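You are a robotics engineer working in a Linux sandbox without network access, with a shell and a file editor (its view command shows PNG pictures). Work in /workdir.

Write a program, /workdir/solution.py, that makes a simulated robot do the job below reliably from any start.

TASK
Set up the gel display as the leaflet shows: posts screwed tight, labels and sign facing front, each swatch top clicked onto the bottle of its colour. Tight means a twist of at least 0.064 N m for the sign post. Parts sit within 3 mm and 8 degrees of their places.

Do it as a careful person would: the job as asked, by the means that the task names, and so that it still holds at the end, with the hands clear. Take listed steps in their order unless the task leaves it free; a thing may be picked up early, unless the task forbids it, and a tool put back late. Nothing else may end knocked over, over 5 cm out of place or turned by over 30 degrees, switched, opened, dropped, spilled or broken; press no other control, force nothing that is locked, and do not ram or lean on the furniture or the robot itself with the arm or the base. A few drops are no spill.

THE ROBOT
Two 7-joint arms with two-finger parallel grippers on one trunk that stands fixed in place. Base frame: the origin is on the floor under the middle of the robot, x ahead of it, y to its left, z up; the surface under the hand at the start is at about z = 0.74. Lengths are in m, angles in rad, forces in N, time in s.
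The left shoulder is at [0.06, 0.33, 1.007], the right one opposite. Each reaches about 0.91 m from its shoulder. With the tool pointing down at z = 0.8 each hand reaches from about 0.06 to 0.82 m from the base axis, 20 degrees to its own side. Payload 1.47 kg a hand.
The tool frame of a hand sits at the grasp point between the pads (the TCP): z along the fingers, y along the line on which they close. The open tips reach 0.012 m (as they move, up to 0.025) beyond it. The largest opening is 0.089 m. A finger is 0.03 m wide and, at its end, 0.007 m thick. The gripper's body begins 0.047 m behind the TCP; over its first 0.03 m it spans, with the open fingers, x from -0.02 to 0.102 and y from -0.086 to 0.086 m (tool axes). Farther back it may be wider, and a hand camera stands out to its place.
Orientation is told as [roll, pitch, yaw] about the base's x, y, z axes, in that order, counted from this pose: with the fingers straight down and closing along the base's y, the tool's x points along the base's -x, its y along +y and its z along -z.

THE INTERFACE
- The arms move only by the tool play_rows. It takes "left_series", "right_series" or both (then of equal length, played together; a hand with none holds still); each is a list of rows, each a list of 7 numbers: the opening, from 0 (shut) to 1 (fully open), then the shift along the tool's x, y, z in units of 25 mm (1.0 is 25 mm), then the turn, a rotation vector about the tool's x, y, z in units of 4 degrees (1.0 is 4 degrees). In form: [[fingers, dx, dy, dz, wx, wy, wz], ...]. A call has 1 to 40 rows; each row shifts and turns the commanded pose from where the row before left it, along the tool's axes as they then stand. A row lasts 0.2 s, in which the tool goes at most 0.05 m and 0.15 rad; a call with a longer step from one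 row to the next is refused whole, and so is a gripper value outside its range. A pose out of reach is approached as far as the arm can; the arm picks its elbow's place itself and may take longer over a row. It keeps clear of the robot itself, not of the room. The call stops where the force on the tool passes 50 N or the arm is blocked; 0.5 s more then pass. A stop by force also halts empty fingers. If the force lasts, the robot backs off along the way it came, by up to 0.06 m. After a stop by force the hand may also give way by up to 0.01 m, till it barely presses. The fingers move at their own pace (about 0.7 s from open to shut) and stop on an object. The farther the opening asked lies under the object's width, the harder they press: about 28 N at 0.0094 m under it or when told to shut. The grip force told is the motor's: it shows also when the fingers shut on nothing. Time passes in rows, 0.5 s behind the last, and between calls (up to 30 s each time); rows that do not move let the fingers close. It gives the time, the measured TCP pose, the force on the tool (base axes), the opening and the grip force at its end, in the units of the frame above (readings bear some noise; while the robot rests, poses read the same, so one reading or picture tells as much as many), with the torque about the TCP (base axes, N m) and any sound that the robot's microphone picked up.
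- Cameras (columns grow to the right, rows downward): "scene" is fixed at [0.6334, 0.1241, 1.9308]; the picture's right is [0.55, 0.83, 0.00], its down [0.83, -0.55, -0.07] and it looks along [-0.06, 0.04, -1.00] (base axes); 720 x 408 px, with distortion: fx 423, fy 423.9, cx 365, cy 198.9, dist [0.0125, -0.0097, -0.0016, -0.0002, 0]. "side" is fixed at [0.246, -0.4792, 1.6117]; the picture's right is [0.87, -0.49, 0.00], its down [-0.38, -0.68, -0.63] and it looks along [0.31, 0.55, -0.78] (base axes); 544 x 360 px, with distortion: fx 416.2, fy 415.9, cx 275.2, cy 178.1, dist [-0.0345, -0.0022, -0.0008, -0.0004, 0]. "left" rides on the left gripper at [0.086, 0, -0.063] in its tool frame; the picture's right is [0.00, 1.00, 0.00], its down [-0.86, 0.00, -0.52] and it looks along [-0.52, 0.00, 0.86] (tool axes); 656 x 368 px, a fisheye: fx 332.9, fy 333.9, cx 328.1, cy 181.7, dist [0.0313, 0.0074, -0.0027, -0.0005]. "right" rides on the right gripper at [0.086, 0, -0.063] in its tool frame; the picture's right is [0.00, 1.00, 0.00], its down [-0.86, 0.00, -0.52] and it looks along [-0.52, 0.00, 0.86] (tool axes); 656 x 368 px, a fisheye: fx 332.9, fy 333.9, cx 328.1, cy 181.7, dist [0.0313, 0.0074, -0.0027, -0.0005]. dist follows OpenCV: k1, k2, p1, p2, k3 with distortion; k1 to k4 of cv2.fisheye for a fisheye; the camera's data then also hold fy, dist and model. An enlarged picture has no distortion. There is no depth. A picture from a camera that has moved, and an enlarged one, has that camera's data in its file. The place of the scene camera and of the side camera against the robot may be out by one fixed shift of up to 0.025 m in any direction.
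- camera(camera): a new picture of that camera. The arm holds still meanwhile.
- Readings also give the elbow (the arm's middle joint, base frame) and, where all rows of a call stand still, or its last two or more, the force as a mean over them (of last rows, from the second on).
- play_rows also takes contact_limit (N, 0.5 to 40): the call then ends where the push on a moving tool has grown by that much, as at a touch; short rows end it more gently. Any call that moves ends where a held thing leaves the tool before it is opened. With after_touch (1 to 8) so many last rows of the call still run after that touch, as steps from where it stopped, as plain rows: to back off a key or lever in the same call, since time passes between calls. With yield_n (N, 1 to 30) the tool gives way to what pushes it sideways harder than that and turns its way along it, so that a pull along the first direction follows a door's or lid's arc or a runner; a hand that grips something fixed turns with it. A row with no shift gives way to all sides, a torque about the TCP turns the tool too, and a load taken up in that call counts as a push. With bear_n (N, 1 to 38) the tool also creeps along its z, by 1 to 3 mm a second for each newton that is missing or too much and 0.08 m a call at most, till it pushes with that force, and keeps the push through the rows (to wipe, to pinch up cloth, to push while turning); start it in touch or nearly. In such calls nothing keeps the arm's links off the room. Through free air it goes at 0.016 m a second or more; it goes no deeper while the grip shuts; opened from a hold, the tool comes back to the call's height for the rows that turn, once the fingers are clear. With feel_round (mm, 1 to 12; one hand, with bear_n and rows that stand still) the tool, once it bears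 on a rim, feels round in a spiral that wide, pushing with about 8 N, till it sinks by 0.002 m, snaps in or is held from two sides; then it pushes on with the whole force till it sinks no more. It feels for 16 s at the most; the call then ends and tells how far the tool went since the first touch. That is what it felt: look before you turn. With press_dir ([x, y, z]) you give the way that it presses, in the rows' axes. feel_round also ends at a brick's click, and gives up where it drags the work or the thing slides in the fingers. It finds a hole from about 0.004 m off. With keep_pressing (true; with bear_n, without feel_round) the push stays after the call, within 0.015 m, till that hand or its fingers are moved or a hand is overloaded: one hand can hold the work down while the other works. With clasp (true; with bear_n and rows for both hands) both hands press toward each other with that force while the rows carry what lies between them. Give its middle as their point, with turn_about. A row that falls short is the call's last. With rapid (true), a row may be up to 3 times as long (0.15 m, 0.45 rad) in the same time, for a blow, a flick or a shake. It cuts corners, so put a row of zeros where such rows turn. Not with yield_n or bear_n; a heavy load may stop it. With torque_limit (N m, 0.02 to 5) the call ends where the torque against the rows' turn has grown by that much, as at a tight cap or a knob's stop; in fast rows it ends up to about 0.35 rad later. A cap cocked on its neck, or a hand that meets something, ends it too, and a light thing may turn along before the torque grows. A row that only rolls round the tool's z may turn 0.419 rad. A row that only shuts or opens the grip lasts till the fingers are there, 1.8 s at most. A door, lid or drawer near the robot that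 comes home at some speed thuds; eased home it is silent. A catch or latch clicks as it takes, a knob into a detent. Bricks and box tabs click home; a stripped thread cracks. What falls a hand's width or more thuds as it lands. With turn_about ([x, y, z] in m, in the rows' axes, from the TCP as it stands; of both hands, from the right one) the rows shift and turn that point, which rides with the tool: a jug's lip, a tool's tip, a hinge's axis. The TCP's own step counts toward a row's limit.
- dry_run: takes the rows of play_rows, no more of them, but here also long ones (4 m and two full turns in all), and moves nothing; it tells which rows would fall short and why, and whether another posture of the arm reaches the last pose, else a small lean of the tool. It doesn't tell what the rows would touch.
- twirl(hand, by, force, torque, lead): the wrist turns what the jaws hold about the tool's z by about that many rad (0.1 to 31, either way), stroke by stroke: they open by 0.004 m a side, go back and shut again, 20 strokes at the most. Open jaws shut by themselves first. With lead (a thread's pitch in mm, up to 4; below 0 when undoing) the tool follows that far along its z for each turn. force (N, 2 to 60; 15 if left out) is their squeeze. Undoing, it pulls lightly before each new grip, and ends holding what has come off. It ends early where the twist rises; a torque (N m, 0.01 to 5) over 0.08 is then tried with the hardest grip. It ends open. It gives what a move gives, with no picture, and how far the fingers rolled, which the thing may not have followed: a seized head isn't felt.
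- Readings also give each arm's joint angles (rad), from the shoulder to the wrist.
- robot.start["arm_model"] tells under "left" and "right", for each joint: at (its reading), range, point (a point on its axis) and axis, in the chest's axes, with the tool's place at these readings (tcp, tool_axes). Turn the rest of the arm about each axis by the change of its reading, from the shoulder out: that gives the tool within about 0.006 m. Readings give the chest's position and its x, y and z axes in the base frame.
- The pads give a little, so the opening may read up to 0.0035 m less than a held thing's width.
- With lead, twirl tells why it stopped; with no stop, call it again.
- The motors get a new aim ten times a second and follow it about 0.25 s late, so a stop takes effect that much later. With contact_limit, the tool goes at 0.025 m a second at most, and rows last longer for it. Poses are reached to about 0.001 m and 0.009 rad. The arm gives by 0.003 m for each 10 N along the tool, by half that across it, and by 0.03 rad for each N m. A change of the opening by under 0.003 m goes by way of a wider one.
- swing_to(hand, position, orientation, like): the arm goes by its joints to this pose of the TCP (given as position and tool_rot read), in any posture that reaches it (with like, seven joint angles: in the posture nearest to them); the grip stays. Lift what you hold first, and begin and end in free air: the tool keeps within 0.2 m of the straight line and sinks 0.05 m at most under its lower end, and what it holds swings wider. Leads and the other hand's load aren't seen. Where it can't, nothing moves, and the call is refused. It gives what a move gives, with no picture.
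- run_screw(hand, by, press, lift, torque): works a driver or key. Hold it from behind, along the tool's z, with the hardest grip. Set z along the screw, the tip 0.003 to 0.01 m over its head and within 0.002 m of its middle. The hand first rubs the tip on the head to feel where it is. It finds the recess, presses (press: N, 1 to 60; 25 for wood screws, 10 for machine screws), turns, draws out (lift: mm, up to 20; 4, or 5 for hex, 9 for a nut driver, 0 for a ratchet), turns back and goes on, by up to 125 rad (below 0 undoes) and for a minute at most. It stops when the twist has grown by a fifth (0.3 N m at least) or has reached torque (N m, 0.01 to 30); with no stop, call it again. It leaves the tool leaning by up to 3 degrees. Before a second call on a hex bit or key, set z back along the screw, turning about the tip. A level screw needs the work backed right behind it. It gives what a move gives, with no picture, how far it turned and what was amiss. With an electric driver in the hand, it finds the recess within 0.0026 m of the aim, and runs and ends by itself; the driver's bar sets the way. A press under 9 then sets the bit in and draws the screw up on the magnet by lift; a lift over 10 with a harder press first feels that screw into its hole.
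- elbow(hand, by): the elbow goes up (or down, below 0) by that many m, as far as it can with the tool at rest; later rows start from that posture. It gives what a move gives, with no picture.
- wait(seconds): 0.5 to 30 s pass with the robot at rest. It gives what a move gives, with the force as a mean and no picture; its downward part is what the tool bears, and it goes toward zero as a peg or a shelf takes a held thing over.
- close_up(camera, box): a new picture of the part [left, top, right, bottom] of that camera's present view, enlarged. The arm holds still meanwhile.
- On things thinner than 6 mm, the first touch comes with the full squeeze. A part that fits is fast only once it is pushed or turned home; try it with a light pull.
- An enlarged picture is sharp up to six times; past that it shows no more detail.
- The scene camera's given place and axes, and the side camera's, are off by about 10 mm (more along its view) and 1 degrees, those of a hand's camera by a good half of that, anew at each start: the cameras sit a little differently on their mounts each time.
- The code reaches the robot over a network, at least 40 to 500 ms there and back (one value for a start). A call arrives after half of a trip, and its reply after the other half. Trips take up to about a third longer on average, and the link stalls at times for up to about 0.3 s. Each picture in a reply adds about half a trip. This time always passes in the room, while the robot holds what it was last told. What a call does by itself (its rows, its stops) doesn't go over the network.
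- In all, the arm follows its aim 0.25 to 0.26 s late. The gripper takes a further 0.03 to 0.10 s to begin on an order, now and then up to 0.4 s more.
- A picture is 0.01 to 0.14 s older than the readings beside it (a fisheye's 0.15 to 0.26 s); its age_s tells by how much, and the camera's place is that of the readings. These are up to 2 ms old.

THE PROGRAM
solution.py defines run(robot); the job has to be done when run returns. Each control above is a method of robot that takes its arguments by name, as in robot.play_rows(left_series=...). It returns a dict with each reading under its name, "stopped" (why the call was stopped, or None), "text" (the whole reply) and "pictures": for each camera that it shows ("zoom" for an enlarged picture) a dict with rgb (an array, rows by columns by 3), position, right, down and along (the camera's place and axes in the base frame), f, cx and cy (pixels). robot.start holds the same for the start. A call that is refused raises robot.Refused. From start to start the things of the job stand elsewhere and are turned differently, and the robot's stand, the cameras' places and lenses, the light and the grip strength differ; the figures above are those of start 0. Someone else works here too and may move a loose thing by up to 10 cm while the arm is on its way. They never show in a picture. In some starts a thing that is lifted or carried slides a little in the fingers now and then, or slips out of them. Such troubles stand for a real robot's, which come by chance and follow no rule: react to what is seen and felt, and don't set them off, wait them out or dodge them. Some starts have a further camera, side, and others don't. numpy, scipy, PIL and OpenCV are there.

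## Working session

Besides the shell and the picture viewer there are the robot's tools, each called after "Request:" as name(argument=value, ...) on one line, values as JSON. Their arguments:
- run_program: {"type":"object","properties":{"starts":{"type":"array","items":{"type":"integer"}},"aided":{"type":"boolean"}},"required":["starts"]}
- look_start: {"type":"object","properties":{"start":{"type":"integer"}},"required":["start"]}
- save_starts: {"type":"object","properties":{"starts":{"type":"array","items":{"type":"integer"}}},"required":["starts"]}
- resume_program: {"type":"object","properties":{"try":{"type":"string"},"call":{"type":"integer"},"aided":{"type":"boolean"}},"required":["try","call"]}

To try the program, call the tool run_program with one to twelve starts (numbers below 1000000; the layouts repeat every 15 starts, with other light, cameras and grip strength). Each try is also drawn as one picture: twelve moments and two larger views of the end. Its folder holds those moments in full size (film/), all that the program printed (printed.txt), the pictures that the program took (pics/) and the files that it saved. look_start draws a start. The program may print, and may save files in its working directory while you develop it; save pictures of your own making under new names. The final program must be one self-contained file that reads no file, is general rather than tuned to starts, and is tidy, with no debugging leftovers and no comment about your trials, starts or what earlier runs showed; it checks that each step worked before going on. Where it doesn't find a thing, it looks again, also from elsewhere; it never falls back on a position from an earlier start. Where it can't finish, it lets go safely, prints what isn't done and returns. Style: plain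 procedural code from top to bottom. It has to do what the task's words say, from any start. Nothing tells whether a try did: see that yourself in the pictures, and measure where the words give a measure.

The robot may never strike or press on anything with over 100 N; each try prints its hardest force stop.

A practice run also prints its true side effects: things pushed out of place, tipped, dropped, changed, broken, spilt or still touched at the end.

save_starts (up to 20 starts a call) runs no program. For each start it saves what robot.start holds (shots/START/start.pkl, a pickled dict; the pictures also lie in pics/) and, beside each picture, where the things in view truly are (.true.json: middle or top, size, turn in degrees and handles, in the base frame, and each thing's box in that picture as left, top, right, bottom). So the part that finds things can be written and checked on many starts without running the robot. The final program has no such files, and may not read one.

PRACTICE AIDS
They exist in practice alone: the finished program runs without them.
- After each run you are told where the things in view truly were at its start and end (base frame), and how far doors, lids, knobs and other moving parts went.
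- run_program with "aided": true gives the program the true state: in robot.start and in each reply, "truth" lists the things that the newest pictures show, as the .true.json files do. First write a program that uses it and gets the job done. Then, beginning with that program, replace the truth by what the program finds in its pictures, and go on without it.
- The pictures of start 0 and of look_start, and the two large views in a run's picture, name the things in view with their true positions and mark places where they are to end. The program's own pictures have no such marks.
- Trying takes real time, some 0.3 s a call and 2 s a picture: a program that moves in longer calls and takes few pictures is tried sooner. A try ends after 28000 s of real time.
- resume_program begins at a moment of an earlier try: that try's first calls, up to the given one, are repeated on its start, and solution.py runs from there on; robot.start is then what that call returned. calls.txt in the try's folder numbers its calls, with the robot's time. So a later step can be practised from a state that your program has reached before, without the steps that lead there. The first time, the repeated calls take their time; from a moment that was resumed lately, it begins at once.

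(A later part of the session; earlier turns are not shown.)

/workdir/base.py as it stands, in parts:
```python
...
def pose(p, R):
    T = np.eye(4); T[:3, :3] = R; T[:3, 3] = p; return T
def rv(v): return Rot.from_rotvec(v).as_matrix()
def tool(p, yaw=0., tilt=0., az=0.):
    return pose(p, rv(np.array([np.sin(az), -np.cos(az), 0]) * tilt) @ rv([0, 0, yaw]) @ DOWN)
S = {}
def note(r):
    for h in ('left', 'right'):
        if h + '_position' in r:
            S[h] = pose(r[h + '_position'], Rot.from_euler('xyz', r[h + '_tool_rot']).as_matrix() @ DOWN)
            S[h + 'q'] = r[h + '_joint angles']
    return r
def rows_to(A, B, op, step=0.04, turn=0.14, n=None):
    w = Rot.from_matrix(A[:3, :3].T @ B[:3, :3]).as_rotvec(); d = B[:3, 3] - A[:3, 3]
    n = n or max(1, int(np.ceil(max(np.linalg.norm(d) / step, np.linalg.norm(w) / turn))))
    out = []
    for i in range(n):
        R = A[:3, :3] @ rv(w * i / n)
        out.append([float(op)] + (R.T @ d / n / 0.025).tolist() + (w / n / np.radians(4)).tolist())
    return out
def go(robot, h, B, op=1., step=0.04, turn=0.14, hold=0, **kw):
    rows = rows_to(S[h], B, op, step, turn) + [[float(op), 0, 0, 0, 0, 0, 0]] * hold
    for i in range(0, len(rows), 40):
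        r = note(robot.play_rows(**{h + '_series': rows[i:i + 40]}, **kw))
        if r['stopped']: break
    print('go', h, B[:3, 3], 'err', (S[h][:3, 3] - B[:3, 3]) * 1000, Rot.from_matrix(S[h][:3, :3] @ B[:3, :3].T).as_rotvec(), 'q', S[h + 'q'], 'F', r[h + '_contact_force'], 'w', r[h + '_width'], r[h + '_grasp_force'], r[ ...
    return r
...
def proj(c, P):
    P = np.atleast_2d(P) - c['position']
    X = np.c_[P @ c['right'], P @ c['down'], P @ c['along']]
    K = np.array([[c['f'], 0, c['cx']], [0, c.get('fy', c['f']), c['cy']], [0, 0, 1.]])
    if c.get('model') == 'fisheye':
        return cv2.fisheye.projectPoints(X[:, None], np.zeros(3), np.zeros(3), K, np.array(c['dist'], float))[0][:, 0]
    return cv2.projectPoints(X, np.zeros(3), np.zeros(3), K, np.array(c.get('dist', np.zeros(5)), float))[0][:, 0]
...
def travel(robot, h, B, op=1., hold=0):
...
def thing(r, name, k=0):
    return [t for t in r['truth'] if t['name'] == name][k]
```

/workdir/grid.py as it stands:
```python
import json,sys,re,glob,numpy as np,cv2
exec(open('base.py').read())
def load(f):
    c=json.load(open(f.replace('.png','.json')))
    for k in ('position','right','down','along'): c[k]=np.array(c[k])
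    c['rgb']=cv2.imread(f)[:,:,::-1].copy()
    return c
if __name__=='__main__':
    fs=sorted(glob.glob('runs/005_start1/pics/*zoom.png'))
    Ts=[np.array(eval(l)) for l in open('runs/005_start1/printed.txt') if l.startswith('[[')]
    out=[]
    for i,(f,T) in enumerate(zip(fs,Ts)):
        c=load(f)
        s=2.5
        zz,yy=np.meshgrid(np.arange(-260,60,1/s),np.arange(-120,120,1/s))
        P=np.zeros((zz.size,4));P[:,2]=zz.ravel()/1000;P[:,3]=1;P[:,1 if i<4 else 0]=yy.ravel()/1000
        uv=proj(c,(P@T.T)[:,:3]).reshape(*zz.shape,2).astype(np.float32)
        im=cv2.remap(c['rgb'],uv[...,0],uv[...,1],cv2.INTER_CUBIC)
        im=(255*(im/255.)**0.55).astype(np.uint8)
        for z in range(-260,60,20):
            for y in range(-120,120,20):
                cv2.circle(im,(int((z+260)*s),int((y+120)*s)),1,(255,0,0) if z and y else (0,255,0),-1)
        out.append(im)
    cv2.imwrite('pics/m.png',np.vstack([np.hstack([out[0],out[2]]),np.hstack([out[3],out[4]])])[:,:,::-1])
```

View /workdir/pics/m.png

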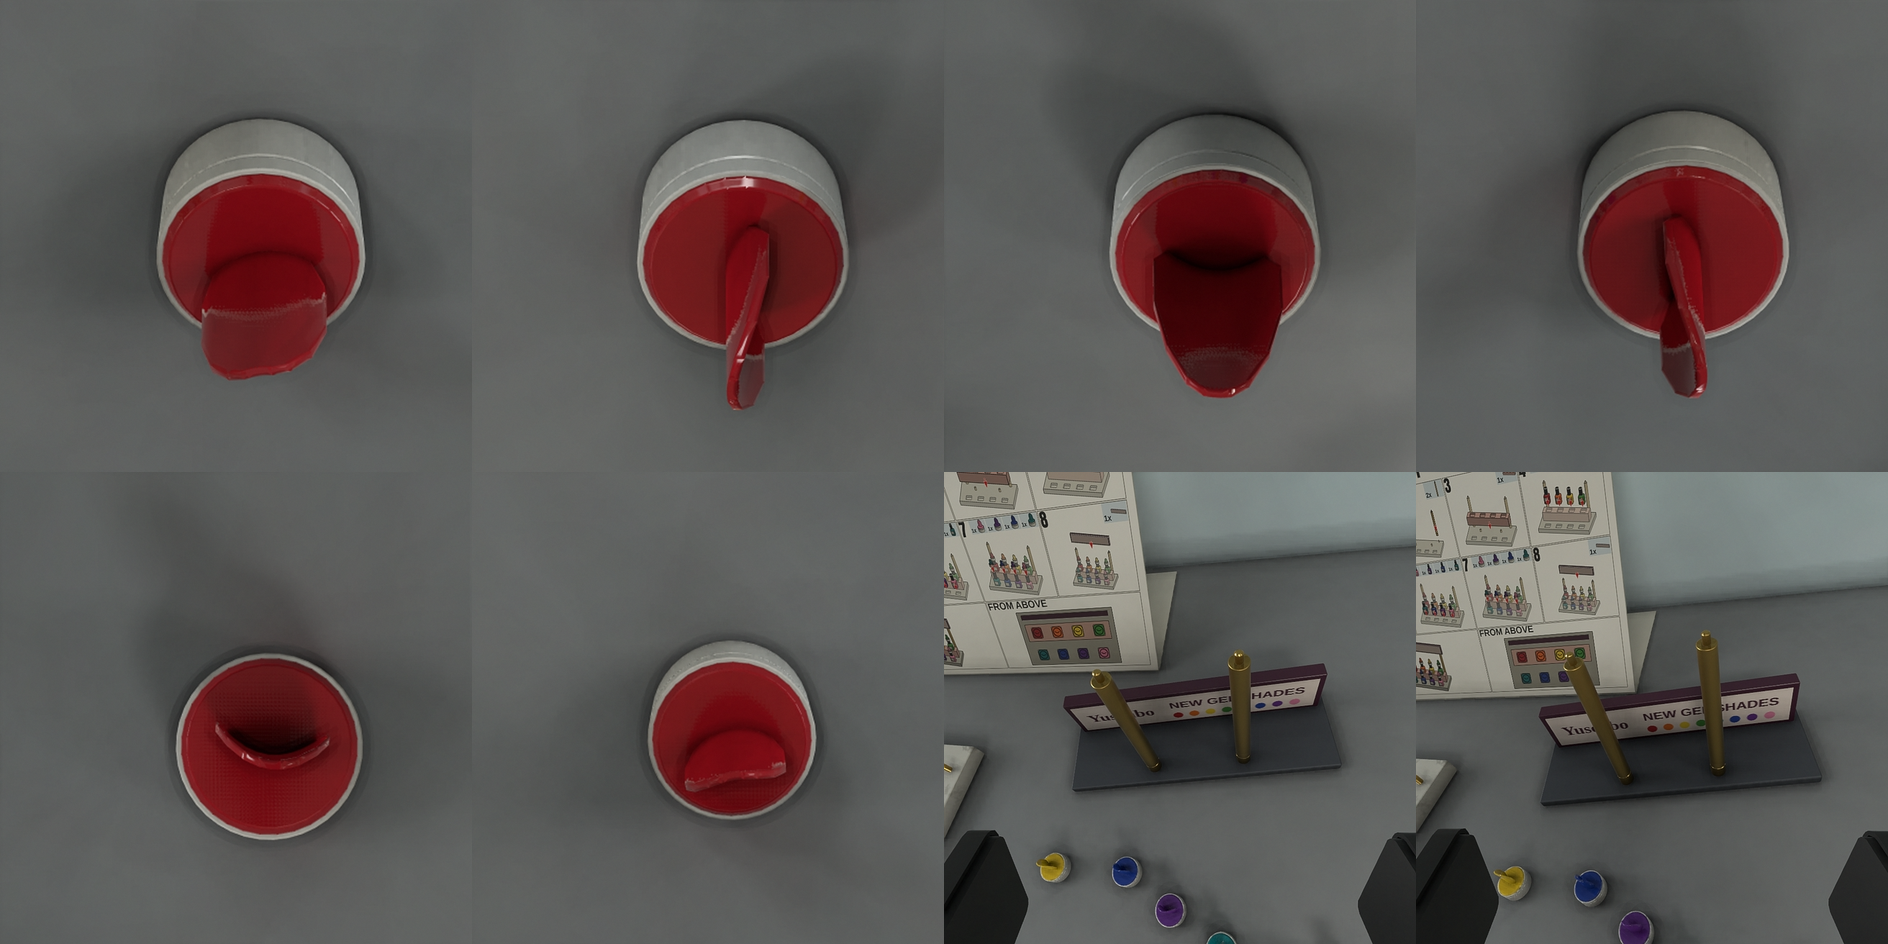

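```bash
cd /workdir; cat > ba.py <<'E'
from grid import *
from scipy.optimize import least_squares
run='runs/006_start1'
fs=sorted(glob.glob(run+'/pics/*zoom.png'))
Ts=[np.array(eval(l.split(' ',2)[2])) for l in open(run+'/printed.txt') if l.startswith('PIC')]
cs=[load(f) for f in fs]
def cpose(c):
    R=np.c_[c['right'],c['down'],c['along']];U,_,V=np.linalg.svd(R);return pose(c['position'],U@V)
if __name__=='__main__':
  for c,T in zip(cs,Ts):
    M=np.linalg.inv(T)@cpose(c)
    print(M[:3,3]*1000,Rot.from_matrix(M[:3,:3]).as_rotvec(),c['f'],c['cx'],c['cy'])
def rect(c,z,x0,y0,w,h,s,C=None):
    C=cpose(c) if C is None else C
    X,Y=np.meshgrid(x0+np.arange(int(w*s))/s,y0+h-np.arange(int(h*s))/s)
    P=(np.stack([X,Y,X*0+z],-1)-C[:3,3])@C[:3,:3]
    return cv2.remap(c['rgb'],(P[...,0]/P[...,2]*c['f']+c['cx']).astype('f4'),(P[...,1]/P[...,2]*c['f']+c['cy']).astype('f4'),cv2.INTER_CUBIC)
if __name__=='__main__':
  s=2500
  R=[cv2.cvtColor(rect(c,0.762,0.52,0.10,0.32,0.2,s),cv2.COLOR_RGB2GRAY).astype('f4') for c in cs[:5]]
  R=[cv2.GaussianBlur(r,(0,0),1.2)-cv2.GaussianBlur(r,(0,0),8) for r in R]
  obs=[]
  for x in range(110,700,35):
    for y in range(110,400,35):
      t=R[3][y-25:y+25,x-25:x+25]
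      o=[]
      for k in range(5):
        m=cv2.matchTemplate(R[k][y-70:y+70,x-70:x+70],t,cv2.TM_CCOEFF_NORMED)
        _,v,_,(i,j)=cv2.minMaxLoc(m)
        if v>0.93 and 0<i<90 and 0<j<90:
          dx=(m[j,i-1]-m[j,i+1])/2/(m[j,i-1]+m[j,i+1]-2*v);dy=(m[j-1,i]-m[j+1,i])/2/(m[j-1,i]+m[j+1,i]-2*v)
          P=np.array([0.52+(x+i-45+dx)/s,0.3-(y+j-45+dy)/s,0.762]);C=cpose(cs[k]);q=(P-C[:3,3])@C[:3,:3]
          o.append((k,q/q[2]))
      if len(o)>=4: obs.append(o)
  print(len(obs))
  def res(p,show=False):
    E=pose(p[:3],rv(p[3:6]));out=[];per={k:[] for k in range(5)}
    for o in obs:
      pts=[]
      for k,q in o:
        C=cpose(cs[k])@E;d=C[:3,:3]@(q*[p[7],p[7],1]);pts.append(C[:3,3]+d*(p[6]-C[2,3])/d[2])
      pts=np.array(pts);e=(pts-pts.mean(0))[:,:2]*1000;out.append(e.ravel())
      for (k,_),a in zip(o,e): per[k].append(a)
    if show:
      for k in per: print(k,len(per[k]),np.median(per[k],0),np.std(per[k],0))
    return np.concatenate(out+[[(p[7]-1)*W]])
  for W in (1e4,1):
    r=least_squares(res,[0,0,0,0,0,0,0.762,1],loss='soft_l1',f_scale=0.1)
    print(r.x*1000,np.median(abs(r.fun)));res(r.x,True)
    print('sd',np.sqrt(np.diag(np.linalg.inv(r.jac.T@r.jac)))*0.1*1000)
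E
python3 ba.py
```

```text
[ 86.3998  -0.2613 -62.7011] [-0.4242 -0.424   1.5278] 466.9 330.0 327.2
[ 86.7014   0.0774 -63.1   ] [-0.4253 -0.4232  1.5293] 466.1 328.0 331.8
[ 85.9522   0.0465 -63.0443] [-0.426  -0.4274  1.5285] 466.1 330.2 332.6
[ 86.2607   0.0189 -62.7749] [-0.4292 -0.4254  1.5277] 466.4 328.0 329.9
[ 86.1739   0.3975 -62.7846] [-0.4263 -0.4257  1.5273] 466.7 328.0 328.3
[ 86.4356  -0.2088 -62.9727] [-0.4239 -0.4244  1.5289] 1532.6 323.7 331.3
[ 86.6007   0.2379 -62.7996] [-0.4252 -0.4245  1.5288] 1531.1 333.0 347.7
[ 85.8358   0.149  -62.7285] [-0.4283 -0.4267  1.5281] 1532.6 338.1 321.7
[ 86.0437  -0.2756 -62.757 ] [-0.4252 -0.4282  1.5272] 1532.6 333.3 328.9
[ 86.2711  -0.0926 -62.8492] [-0.4236 -0.4259  1.528 ] 1532.6 328.5 331.3
[ 85.7829   0.4828 -63.2937] [-0.4261 -0.4256  1.5265] 408.6 331.9 329.8
[ 86.4002   0.4247 -63.0786] [-0.4262 -0.4248  1.5264] 409.0 328.0 328.1
[ 86.8242  -0.5564 -62.611 ] [-0.4248 -0.4249  1.5268] 408.8 328.0 329.8
[ 85.7438   0.09   -62.7243] [-0.4277 -0.4277  1.5279] 409.0 328.0 328.1
[ 86.643   -0.9623 -63.025 ] [-0.4259 -0.4269  1.5267] 1963.0 358.5 326.1
[ 85.8524  -0.7584 -63.4427] [-0.4263 -0.4271  1.5272] 1965.6 334.4 319.9
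[ 85.6781   0.4959 -63.4283] [-0.4289 -0.4254  1.5271] 1965.6 340.6 332.2
[ 86.6787   0.5186 -63.3987] [-0.4264 -0.4235  1.5284] 1963.0 334.9 338.0
[ 85.18     0.0538 -63.1293] [-0.4269 -0.4257  1.5274] 1963.0 346.3 338.0
[ 86.5278  -0.443  -63.2561] [-0.4235 -0.4269  1.5295] 1965.6 340.6 332.2
[ 85.9722   0.4312 -63.5485] [-0.4265 -0.4258  1.5271] 466.4 330.2 330.8
[ 86.3277   0.1584 -63.6571] [-0.428  -0.4256  1.5278] 466.7 328.0 328.3
97
[  2.7567   3.3484   6.08     7.1722  11.5974  -0.6508 761.7933 999.9998] 0.06470976700345688
0 91 [0.0556 0.0061] [0.2556 0.2163]
1 96 [-0.0321 -0.0757] [0.1018 0.3322]
2 93 [-0.0031 -0.0254] [0.1334 0.467 ]
3 97 [-0.0072  0.023 ] [0.0589 0.1977]
4 95 [-0.0164  0.0348] [0.0851 0.2924]
sd [0.0388 0.0397 0.2075 0.1203 0.1234 0.6152 0.0377 0.01  ]
[  2.7298   3.3303   6.106    7.1199  11.6078  -0.7573 761.7813 996.2139] 0.06509604421717219
0 91 [ 0.0442 -0.0011] [0.2529 0.2141]
1 96 [-0.0296 -0.0688] [0.1052 0.3316]
2 93 [-0.0009 -0.0375] [0.1356 0.467 ]
3 97 [-0.0042  0.0253] [0.059  0.1968]
4 95 [-0.0173  0.0377] [0.0858 0.2921]
sd [0.0401 0.0402 0.2086 0.122  0.1237 0.6168 0.0381 1.3852]
```

```bash
cd /workdir
cat >> base.py <<'E'
a_=0.5420
MOUNT=pose([0.0862,0,-0.063],rv([-0.4259,-0.4256,1.5279]))
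def cpose(c):
    R=np.c_[c['right'],c['down'],c['along']];U,_,V=np.linalg.svd(R);return pose(c['position'],U@V)
def true_tool(robot,h):
    return cpose(robot.camera(camera=h)['pictures'][h])@np.linalg.inv(MOUNT)
def diff(A,B): return np.r_[A[:3,3]-B[:3,3],Rot.from_matrix(A[:3,:3]@B[:3,:3].T).as_rotvec()]*1000
E
cat > e4.py <<'E'
def run(robot):
    np.set_printoptions(precision=1)
    note(robot.start)
    G=tool([0.6,0.2,0.95],2.0)
    def play(rows,tag):
        r=note(robot.play_rows(left_series=rows)); T=true_tool(robot,'left')
        print(tag,'cam',diff(T,G),'read',diff(S['left'],G)); return T
    T=play(rows_to(S['left'],G,1),'first')
    Z=[1,0,0,0,0,0,0]
    T=play([Z]*2,'zero'); T=play([Z]*5,'zero')
    for i in range(4): T=play(rows_to(T,G,1)+[Z],'corr')
    for i in range(4): T=play(rows_to(T,pose(G[:3,3],T[:3,:3]),1)+[Z],'corr pos')
    for i in range(5): T=play(rows_to(T,pose(T[:3,3]+[0.0003,0,0],T[:3,:3]),1)+[Z],'x+.3')
    for i in range(5): T=play(rows_to(T,pose(T[:3,3]+[0,-0.0003,0],T[:3,:3]),1)+[Z],'y-.3')
    for i in range(5): T=play(rows_to(T,pose(T[:3,3],rv([0.002,0,0])@T[:3,:3]),1)+[Z],'rx+2')
    for i in range(4): T=play(rows_to(T,pose(T[:3,3],rv([-0.002,0,0])@T[:3,:3]),1)+[Z],'rx-2')
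    for d in (-0.02,-0.02,0.02,0.02,-0.02): T=play(rows_to(T,pose(T[:3,3]+[0,0,d],T[:3,:3]),1,0.005)+[Z],'z%g'%d)
E
cat base.py e4.py > solution.py
```

```text
(no output)
```

Request:
run_program(starts=[1], aided=true)

```text
start 1: the program ran to its end; ended at 72 s after 70 calls; force stops 0; side effects: none; picture: runs/007_start1/film.png
truly, at the start (base frame, m): display plinth middle [0.68, 0.199, 0.757], turned 178.0 degrees; display sign middle [0.868, -0.134, 0.777], turned -82.0 degrees; display riser middle [0.844, 0.455, 0.761], turned -107.0 degrees; red gel bottle middle [0.74, 0.48, 0.776], turned -75.0 degrees; orange gel bottle middle [0.667, 0.383, 0.776], turned -98.0 degrees; yellow gel bottle middle [0.732, 0.328, 0.776], turned -91.0 degrees; green gel bottle middle [0.649, 0.559, 0.776], turned -87.0 degrees; teal gel bottle middle [0.558, 0.322, 0.776], turned -82.0 degrees; blue gel bottle middle [0.742, 0.386, 0.776], turned -12.0 degrees; purple gel bottle middle [0.567, 0.399, 0.776], turned 44.0 degrees; pink gel bottle middle [0.699, 0.582, 0.776], turned -100.0 degrees; sign post middle [0.806, -0.097, 0.829], turned -82.0 degrees; sign post middle [0.819, -0.186, 0.829], turned -82.0 degrees; red swatch top middle [0.597, -0.083, 0.758], turned -96.0 degrees; orange swatch top middle [0.59, -0.201, 0.758], turned 157.0 degrees; yellow swatch top middle [0.703, -0.016, 0.758], turned -112.0 degrees
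truly, at the end (base frame, m): display plinth middle [0.68, 0.199, 0.757], turned 178.0 degrees; display sign middle [0.868, -0.134, 0.777], turned -82.0 degrees; display riser middle [0.844, 0.455, 0.761], turned -107.0 degrees; red gel bottle middle [0.74, 0.48, 0.776], turned -75.0 degrees; orange gel bottle middle [0.667, 0.383, 0.776], turned -98.0 degrees; yellow gel bottle middle [0.732, 0.328, 0.776], turned -91.0 degrees; green gel bottle middle [0.649, 0.559, 0.776], turned -87.0 degrees; teal gel bottle middle [0.558, 0.322, 0.776], turned -82.0 degrees; blue gel bottle middle [0.742, 0.386, 0.776], turned -12.0 degrees; purple gel bottle middle [0.567, 0.399, 0.776], turned 44.0 degrees; pink gel bottle middle [0.699, 0.582, 0.776], turned -100.0 degrees; sign post middle [0.806, -0.097, 0.829], turned -82.0 degrees; sign post middle [0.819, -0.186, 0.829], turned -82.0 degrees; red swatch top middle [0.597, -0.083, 0.758], turned -96.0 degrees; orange swatch top middle [0.59, -0.201, 0.758], turned 157.0 degrees; yellow swatch top middle [0.703, -0.016, 0.758], turned -112.0 degrees
 6.3  0.7 -0. ]
corr cam [-0.1  0.2  0.4 -3.2 -1.9  0.1] read [ 0.2  0.5  0.6 -1.9 -3.1  0. ]
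corr cam [-0.1  0.3 -0.9 -3.1 -1.8  0. ] read [ 0.2  0.6 -0.7 -1.9 -3.1  0. ]
corr cam [0.1 0.1 0.5 5.  1.3 0.4] read [ 0.2  0.4  0.4  5.4  0.3 -0. ]
corr pos cam [ 0.1 -0.   0.5  4.9  1.2  0.3] read [ 0.2  0.5  0.5  5.4  0.3 -0. ]
corr pos cam [ 0.   0.1 -0.6  4.8  1.3  0.1] read [ 0.2  0.5 -0.6  5.4  0.3 -0. ]
corr pos cam [ 0.   0.1 -0.6  4.7  1.2  0.1] read [ 0.3  0.5 -0.4  5.4  0.3 -0. ]
corr pos cam [-0.5 -1.2  0.3  4.7  0.9  0.1] read [-0.4 -0.8  0.6  6.2 -1.6 -0. ]
x+.3 cam [ 0.6 -0.7  0.3  5.   1.1  0.2] read [ 0.5 -0.2  0.2  5.4  0.3 -0. ]
x+.3 cam [ 0.6 -0.7  0.3  5.   1.1  0.2] read [ 0.4 -0.2  0.3  5.4  0.3 -0. ]
x+.3 cam [ 0.7 -0.7  0.3  5.   1.   0.1] read [ 0.4 -0.3  0.3  5.4  0.3 -0. ]
x+.3 cam [ 1.3 -0.5  0.2  4.7  1.3  0.4] read [ 1.6 -0.1  0.5  5.4  0.3 -0. ]
x+.3 cam [ 1.3 -0.5  0.2  4.7  1.4  0.4] read [ 1.5 -0.1  0.6  5.4  0.3 -0. ]
y-.3 cam [ 1.3 -0.4  0.2  4.8  1.4  0.4] read [ 1.6 -0.1  0.6  5.4  0.3 -0. ]
y-.3 cam [ 1.3 -0.4  0.2  4.7  1.3  0.4] read [ 1.6 -0.1  0.6  5.4  0.3 -0. ]
y-.3 cam [ 1.7 -1.6 -0.   4.5  1.2  0.2] read [ 2.  -1.1  0.5  5.4  0.3 -0. ]
y-.3 cam [ 1.6 -1.6 -0.   4.5  1.1  0.3] read [ 2.  -1.1  0.6  5.4  0.3 -0. ]
y-.3 cam [ 1.9 -2.2  0.3  4.8  1.1  0.4] read [ 2.  -2.   0.4  5.4  0.3 -0. ]
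rx+2 cam [ 1.9 -2.2  0.3  4.7  1.1  0.4] read [ 2.1 -1.9  0.4  5.4  0.3 -0. ]
rx+2 cam [ 1.4 -1.3  0.4  4.7  1.1  0.3] read [ 1.8 -1.   0.5  5.4  0.3 -0. ]
rx+2 cam [ 1.8 -1.6  0.1 12.9  4.2  0.1] read [ 1.8 -1.3  0.4 14.4  2.2 -0. ]
rx+2 cam [ 1.7 -1.6  0.1 12.9  4.2  0.2] read [ 1.8 -1.2  0.4 14.4  2.2 -0. ]
rx+2 cam [ 1.7 -1.6  0.1 12.9  4.2  0.2] read [ 1.8 -1.2  0.4 14.4  2.2 -0. ]
rx-2 cam [ 1.7 -1.6  0.1 12.9  4.2  0.2] read [ 1.8 -1.2  0.4 14.4  2.2 -0. ]
rx-2 cam [ 1.7 -1.6  0.1 12.9  4.2  0.2] read [ 1.8 -1.2  0.4 14.4  2.2 -0. ]
rx-2 cam [ 1.7 -1.6  0.1 12.9  4.2  0.2] read [ 1.8 -1.2  0.4 14.4  2.2 -0. ]
rx-2 cam [ 1.7 -1.5  0.2  4.6  1.3  0.7] read [ 1.8 -1.1  0.4  5.4  0.3  2. ]
z-0.02 cam [  2.2  -1.3 -19.1   4.9   1.    0.7] read [  2.4  -0.9 -18.9   5.4   0.3  -0. ]
z-0.02 cam [  1.8  -2.3 -39.6   4.9   0.8   0.2] read [  1.7  -1.9 -39.4   5.4   0.3  -0. ]
z0.02 cam [  1.9  -2.2 -19.1   4.9   0.9   0.3] read [  2.1  -1.9 -19.    5.8  -0.6  -0. ]
z0.02 cam [ 1.3 -1.8 -0.2  4.6  0.9  0.5] read [ 1.4 -1.3  0.3  5.4  0.3 -0. ]
z-0.02 cam [  1.5  -1.9 -20.    4.7   1.1   0.3] read [  2.   -1.5 -19.8   5.4   0.3  -0. ]
```

```bash
cd /workdir; cat runs/007_start1/printed.txt
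```

```text
first cam [ 0.5 -0.7  0.4 -3.4 -2.3  0.9] read [ 0.5 -0.2  1.  -0.9 -0.4  4. ]
zero cam [ 0.3 -0.6  0.3 -3.4 -2.   0.2] read [ 0.5 -0.2  0.6 -2.8 -3.5  0. ]
zero cam [ 0.3 -0.6  0.3 -3.4 -2.   0.3] read [ 0.5 -0.2  0.6 -2.8 -3.5  0. ]
corr cam [-1.  -0.2  0.2  4.7  1.   0.3] read [-0.8  0.2  0.6  6.3  0.7 -0. ]
corr cam [-0.1  0.2  0.4 -3.2 -1.9  0.1] read [ 0.2  0.5  0.6 -1.9 -3.1  0. ]
corr cam [-0.1  0.3 -0.9 -3.1 -1.8  0. ] read [ 0.2  0.6 -0.7 -1.9 -3.1  0. ]
corr cam [0.1 0.1 0.5 5.  1.3 0.4] read [ 0.2  0.4  0.4  5.4  0.3 -0. ]
corr pos cam [ 0.1 -0.   0.5  4.9  1.2  0.3] read [ 0.2  0.5  0.5  5.4  0.3 -0. ]
corr pos cam [ 0.   0.1 -0.6  4.8  1.3  0.1] read [ 0.2  0.5 -0.6  5.4  0.3 -0. ]
corr pos cam [ 0.   0.1 -0.6  4.7  1.2  0.1] read [ 0.3  0.5 -0.4  5.4  0.3 -0. ]
corr pos cam [-0.5 -1.2  0.3  4.7  0.9  0.1] read [-0.4 -0.8  0.6  6.2 -1.6 -0. ]
x+.3 cam [ 0.6 -0.7  0.3  5.   1.1  0.2] read [ 0.5 -0.2  0.2  5.4  0.3 -0. ]
x+.3 cam [ 0.6 -0.7  0.3  5.   1.1  0.2] read [ 0.4 -0.2  0.3  5.4  0.3 -0. ]
x+.3 cam [ 0.7 -0.7  0.3  5.   1.   0.1] read [ 0.4 -0.3  0.3  5.4  0.3 -0. ]
x+.3 cam [ 1.3 -0.5  0.2  4.7  1.3  0.4] read [ 1.6 -0.1  0.5  5.4  0.3 -0. ]
x+.3 cam [ 1.3 -0.5  0.2  4.7  1.4  0.4] read [ 1.5 -0.1  0.6  5.4  0.3 -0. ]
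y-.3 cam [ 1.3 -0.4  0.2  4.8  1.4  0.4] read [ 1.6 -0.1  0.6  5.4  0.3 -0. ]
y-.3 cam [ 1.3 -0.4  0.2  4.7  1.3  0.4] read [ 1.6 -0.1  0.6  5.4  0.3 -0. ]
y-.3 cam [ 1.7 -1.6 -0.   4.5  1.2  0.2] read [ 2.  -1.1  0.5  5.4  0.3 -0. ]
y-.3 cam [ 1.6 -1.6 -0.   4.5  1.1  0.3] read [ 2.  -1.1  0.6  5.4  0.3 -0. ]
y-.3 cam [ 1.9 -2.2  0.3  4.8  1.1  0.4] read [ 2.  -2.   0.4  5.4  0.3 -0. ]
rx+2 cam [ 1.9 -2.2  0.3  4.7  1.1  0.4] read [ 2.1 -1.9  0.4  5.4  0.3 -0. ]
rx+2 cam [ 1.4 -1.3  0.4  4.7  1.1  0.3] read [ 1.8 -1.   0.5  5.4  0.3 -0. ]
rx+2 cam [ 1.8 -1.6  0.1 12.9  4.2  0.1] read [ 1.8 -1.3  0.4 14.4  2.2 -0. ]
rx+2 cam [ 1.7 -1.6  0.1 12.9  4.2  0.2] read [ 1.8 -1.2  0.4 14.4  2.2 -0. ]
rx+2 cam [ 1.7 -1.6  0.1 12.9  4.2  0.2] read [ 1.8 -1.2  0.4 14.4  2.2 -0. ]
rx-2 cam [ 1.7 -1.6  0.1 12.9  4.2  0.2] read [ 1.8 -1.2  0.4 14.4  2.2 -0. ]
rx-2 cam [ 1.7 -1.6  0.1 12.9  4.2  0.2] read [ 1.8 -1.2  0.4 14.4  2.2 -0. ]
rx-2 cam [ 1.7 -1.6  0.1 12.9  4.2  0.2] read [ 1.8 -1.2  0.4 14.4  2.2 -0. ]
rx-2 cam [ 1.7 -1.5  0.2  4.6  1.3  0.7] read [ 1.8 -1.1  0.4  5.4  0.3  2. ]
z-0.02 cam [  2.2  -1.3 -19.1   4.9   1.    0.7] read [  2.4  -0.9 -18.9   5.4   0.3  -0. ]
z-0.02 cam [  1.8  -2.3 -39.6   4.9   0.8   0.2] read [  1.7  -1.9 -39.4   5.4   0.3  -0. ]
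z0.02 cam [  1.9  -2.2 -19.1   4.9   0.9   0.3] read [  2.1  -1.9 -19.    5.8  -0.6  -0. ]
z0.02 cam [ 1.3 -1.8 -0.2  4.6  0.9  0.5] read [ 1.4 -1.3  0.3  5.4  0.3 -0. ]
z-0.02 cam [  1.5  -1.9 -20.    4.7   1.1   0.3] read [  2.   -1.5 -19.8   5.4   0.3  -0. ]
```

```bash
cd /workdir
cat > meas.py <<'E'
from ba import *
E=pose([.002757,.003348,.00608],rv([.00717,.0116,-.00065]))
def plane(c,C,O,ex,ey,w,h,s,grid=0.01):
    X,Y=np.meshgrid(np.arange(int(w*s))/s-w/2,h/2-np.arange(int(h*s))/s)
    P=(np.array(O)+X[...,None]*np.array(ex)+Y[...,None]*np.array(ey)-C[:3,3])@C[:3,:3]
    im=cv2.remap(c['rgb'],(P[...,0]/P[...,2]*c['f']+c['cx']).astype('f4'),(P[...,1]/P[...,2]*c['f']+c['cy']).astype('f4'),cv2.INTER_CUBIC)
    im=(255*(im/255.)**0.7).astype('u1')
    for i in range(-int(w/2/grid),int(w/2/grid)+1):
        for j in range(-int(h/2/grid),int(h/2/grid)+1):
            cv2.circle(im,(int(round((i*grid+w/2)*s)),int(round((h/2-j*grid)*s))),1,(255,0,0) if i and j else (0,255,0),-1)
    return im
if __name__=='__main__':
    a=np.radians(178.3);ex=[np.cos(a),np.sin(a),0];ey=[-np.sin(a),np.cos(a),0]
    o=[plane(cs[k],cpose(cs[k])@E,[0.68,0.199,0.7618],ex,ey,0.3,0.17,3000) for k in (1,2,3)]
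    a=np.radians(-107);ex=[np.cos(a),np.sin(a),0];ey=[-np.sin(a),np.cos(a),0]
    o+=[plane(cs[k],cpose(cs[k])@E,[0.844,0.455,0.782],ex,ey,0.3,0.17,3000) for k in (10,)]
    cv2.imwrite('pics/m.png',np.vstack([np.hstack(o[:2]),np.hstack(o[2:])])[...,::-1])
E
python3 meas.py
```

```text
(no output)
```

View /workdir/pics/m.png

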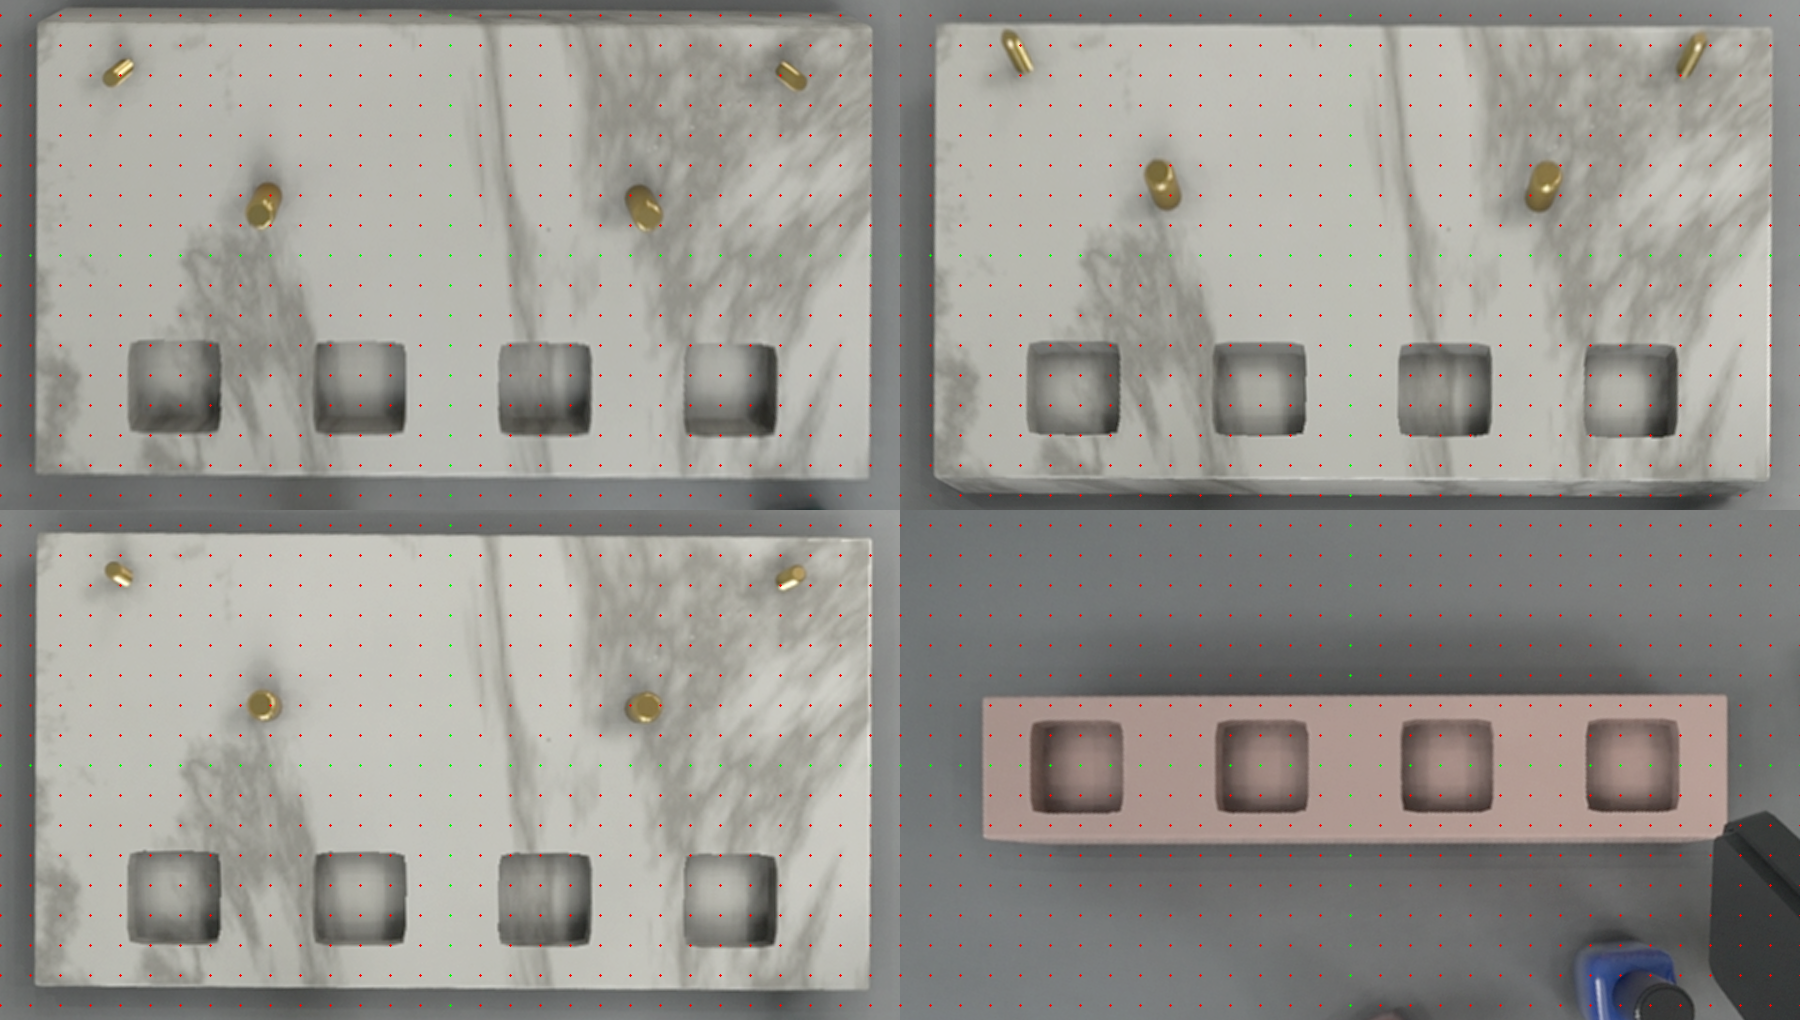

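```bash
cd /workdir
cat >> base.py <<'E'
def frame(t): return pose(t['centre'], rv([0,0,np.radians(t['yaw'])]))
def brief(r,h,tag=''):
    skip=('position','tool_rot','joint','elbow','chest','left_' if h=='right' else 'right_')
    print(tag,S[h][:3,3],' | '.join(l for l in r['text'].split('\n') if not any(k in l.split(':')[0] for k in skip)))
    return r
def rel(robot,h,d,op,step=0.04,hold=0,tag='',**kw):
    B=S[h].copy();B[:3,3]+=d
    r=note(robot.play_rows(**{h+'_series':rows_to(S[h],B,op,step)+[[float(op),0,0,0,0,0,0]]*hold},**kw))
    return brief(r,h,tag)
E
cat > e5.py <<'E'
def run(robot):
    note(robot.start)
    P=frame(thing(robot.start,'display plinth'))
    peg=(P@[0.062,0.019,0,1])[:3]
    travel(robot,'left',tool([peg[0],peg[1],0.9],1.57),0.3)
    go(robot,'left',tool([peg[0],peg[1],0.791],1.57),0.3,0.02)
    rel(robot,'left',[0,0,0],0,hold=3,tag='grip')
    for i in range(6): r=rel(robot,'left',[-0.015,0,0],0,0.005,tag='pull')
    rel(robot,'left',[0,0,0],0.3,hold=3,tag='open')
    r=rel(robot,'left',[0,0,0.15],0.3)
    print(thing(robot.camera(camera='scene'),'display plinth'))
E
cat base.py e5.py > solution.py
```

```text
(no output)
```

Request:
run_program(starts=[1], aided=true)

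```text
start 1: the program ran to its end; ended at 23 s after 12 calls; force stops 0; side effects: none; picture: runs/008_start1/film.png
truly, at the start (base frame, m): display plinth middle [0.68, 0.199, 0.757], turned 178.0 degrees; display sign middle [0.868, -0.134, 0.777], turned -82.0 degrees; display riser middle [0.844, 0.455, 0.761], turned -107.0 degrees; red gel bottle middle [0.74, 0.48, 0.776], turned -75.0 degrees; orange gel bottle middle [0.667, 0.383, 0.776], turned -98.0 degrees; yellow gel bottle middle [0.732, 0.328, 0.776], turned -91.0 degrees; green gel bottle middle [0.649, 0.559, 0.776], turned -87.0 degrees; teal gel bottle middle [0.558, 0.322, 0.776], turned -82.0 degrees; blue gel bottle middle [0.742, 0.386, 0.776], turned -12.0 degrees; purple gel bottle middle [0.567, 0.399, 0.776], turned 44.0 degrees; pink gel bottle middle [0.699, 0.582, 0.776], turned -100.0 degrees; sign post middle [0.806, -0.097, 0.829], turned -82.0 degrees; sign post middle [0.819, -0.186, 0.829], turned -82.0 degrees; red swatch top middle [0.597, -0.083, 0.758], turned -96.0 degrees; orange swatch top middle [0.59, -0.201, 0.758], turned 157.0 degrees; yellow swatch top middle [0.703, -0.016, 0.758], turned -112.0 degrees
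truly, at the end (base frame, m): display plinth middle [0.597, 0.195, 0.757], turned 173.0 degrees; display sign middle [0.868, -0.134, 0.777], turned -82.0 degrees; display riser middle [0.844, 0.455, 0.761], turned -107.0 degrees; red gel bottle middle [0.74, 0.48, 0.776], turned -75.0 degrees; orange gel bottle middle [0.667, 0.383, 0.776], turned -98.0 degrees; yellow gel bottle middle [0.732, 0.328, 0.776], turned -91.0 degrees; green gel bottle middle [0.649, 0.559, 0.776], turned -87.0 degrees; teal gel bottle middle [0.558, 0.322, 0.776], turned -82.0 degrees; blue gel bottle middle [0.742, 0.386, 0.776], turned -12.0 degrees; purple gel bottle middle [0.567, 0.399, 0.776], turned 44.0 degrees; pink gel bottle middle [0.699, 0.582, 0.776], turned -100.0 degrees; sign post middle [0.806, -0.097, 0.829], turned -82.0 degrees; sign post middle [0.819, -0.186, 0.829], turned -82.0 degrees; red swatch top middle [0.597, -0.083, 0.758], turned -96.0 degrees; orange swatch top middle [0.59, -0.201, 0.758], turned 157.0 degrees; yellow swatch top middle [0.703, -0.016, 0.758], turned -112.0 degrees
travel left [0.6174 0.1822 0.9   ] phi,r [1.3123 0.5199] err [ 0.4253 -0.2753 -0.8   ] [ 0.002 -0.002  0.006] q [0.515, 0.435, -0.302, 1.686, 0.143, 1.044, -1.398] None t 4.1
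go left [0.6174 0.1822 0.791 ] err [ 0.8253 -0.8753  2.    ] [-0.003  0.    -0.006] q [0.497, 0.592, -0.272, 1.77, 0.215, 0.808, -1.459] F [0.4, -0.8, 0.2] w 0.0265 0.1 None t 6.3
grip [0.617  0.1818 0.7929] t: 8.4 | left_contact_force: [-2.7, 0.0, 0.2] | left_mean force: [-2.25, 0.24, 0.53] | left_ft_torque: [-0.03, 0.11, -0.02] | left_width: 0.0103 | left_grasp_force: 23.7
pull [0.6067 0.1831 0.7931] t: 10.1 | left_contact_force: [8.8, 0.0, 0.1] | left_ft_torque: [-0.01, -0.2, 0.01] | left_width: 0.0103 | left_grasp_force: 23.6
pull [0.5925 0.1836 0.7934] t: 11.8 | left_contact_force: [10.8, 0.3, -0.9] | left_ft_torque: [0.05, -0.3, -0.05] | left_width: 0.0103 | left_grasp_force: 24.0
pull [0.5765 0.1838 0.7939] t: 13.4 | left_contact_force: [9.0, 1.4, 0.3] | left_ft_torque: [0.07, -0.21, -0.03] | left_width: 0.0103 | left_grasp_force: 24.5
pull [0.5636 0.184  0.7942] t: 15.1 | left_contact_force: [10.8, 0.9, 0.4] | left_ft_torque: [0.01, -0.18, 0.01] | left_width: 0.0103 | left_grasp_force: 23.9
pull [0.5476 0.184  0.7945] t: 16.8 | left_contact_force: [10.1, 1.6, 0.1] | left_ft_torque: [0.03, -0.22, -0.03] | left_width: 0.0103 | left_grasp_force: 24.4
pull [0.5333 0.1834 0.7951] t: 18.5 | left_contact_force: [10.5, 2.4, -3.1] | left_ft_torque: [0.05, -0.2, 0.03] | left_width: 0.0103 | left_grasp_force: 23.9
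open [0.5333 0.1833 0.7951] t: 20.8 | left_contact_force: [0.2, 1.1, 0.4] | left_mean force: [-0.05, 0.13, -0.15] | left_ft_torque: [-0.01, 0.01, 0.0] | left_width: 0.0269 | left_grasp_force: 0.1
 [0.5313 0.1838 0.9445] t: 22.5 | left_contact_force: [0.3, 0.0, 0.3] | left_ft_torque: [-0.02, 0.03, -0.04] | left_width: 0.0269 | left_grasp_force: 0.0
{'name': 'display plinth', 'centre': [0.597, 0.195, 0.757], 'size': [0.28, 0.152, 0.034], 'yaw': 173.0, 'tilt': 0, 'foot_top_z': [0.74, 0.774]}
```

```bash
cd /workdir
cat > maps.py <<'E'
from grid import *
out=[]
for i in range(15):
    c=pickle.load(open(f'shots/{i}/start.pkl','rb'))['pictures']['scene']
    s=330
    Y,X=np.meshgrid(0.75-np.arange(int(1.45*s))/s,1.25-np.arange(int(1.15*s))/s)
    uv=proj(c,np.c_[X.ravel(),Y.ravel(),np.full(X.size,0.74)]).reshape(*X.shape,2).astype('f4')
    im=cv2.remap(c['rgb'],uv[...,0],uv[...,1],cv2.INTER_LINEAR);im=(255*(im/255.)**0.7).astype('u1')
    for y in (0.33,-0.33): cv2.circle(im,(int((0.75-y)*s),int((1.25-0.06)*s)),int(0.7*s),(255,255,0),1)
    for x in np.arange(0.2,1.2,0.1):
        for y in np.arange(-0.6,0.7,0.1): cv2.circle(im,(int((0.75-y)*s),int((1.25-x)*s)),1,(255,0,0) if abs(x-0.5)>0.01 and abs(y)>0.01 else (0,255,0),-1)
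    cv2.putText(im,str(i),(5,20),0,0.7,(255,255,0),2)
    out.append(im)
out.append(out[0]*0)
cv2.imwrite('pics/m.png',np.vstack([np.hstack(out[k:k+4]) for k in range(0,16,4)])[...,::-1])
E
python3 maps.py
```

```text
(no output)
```

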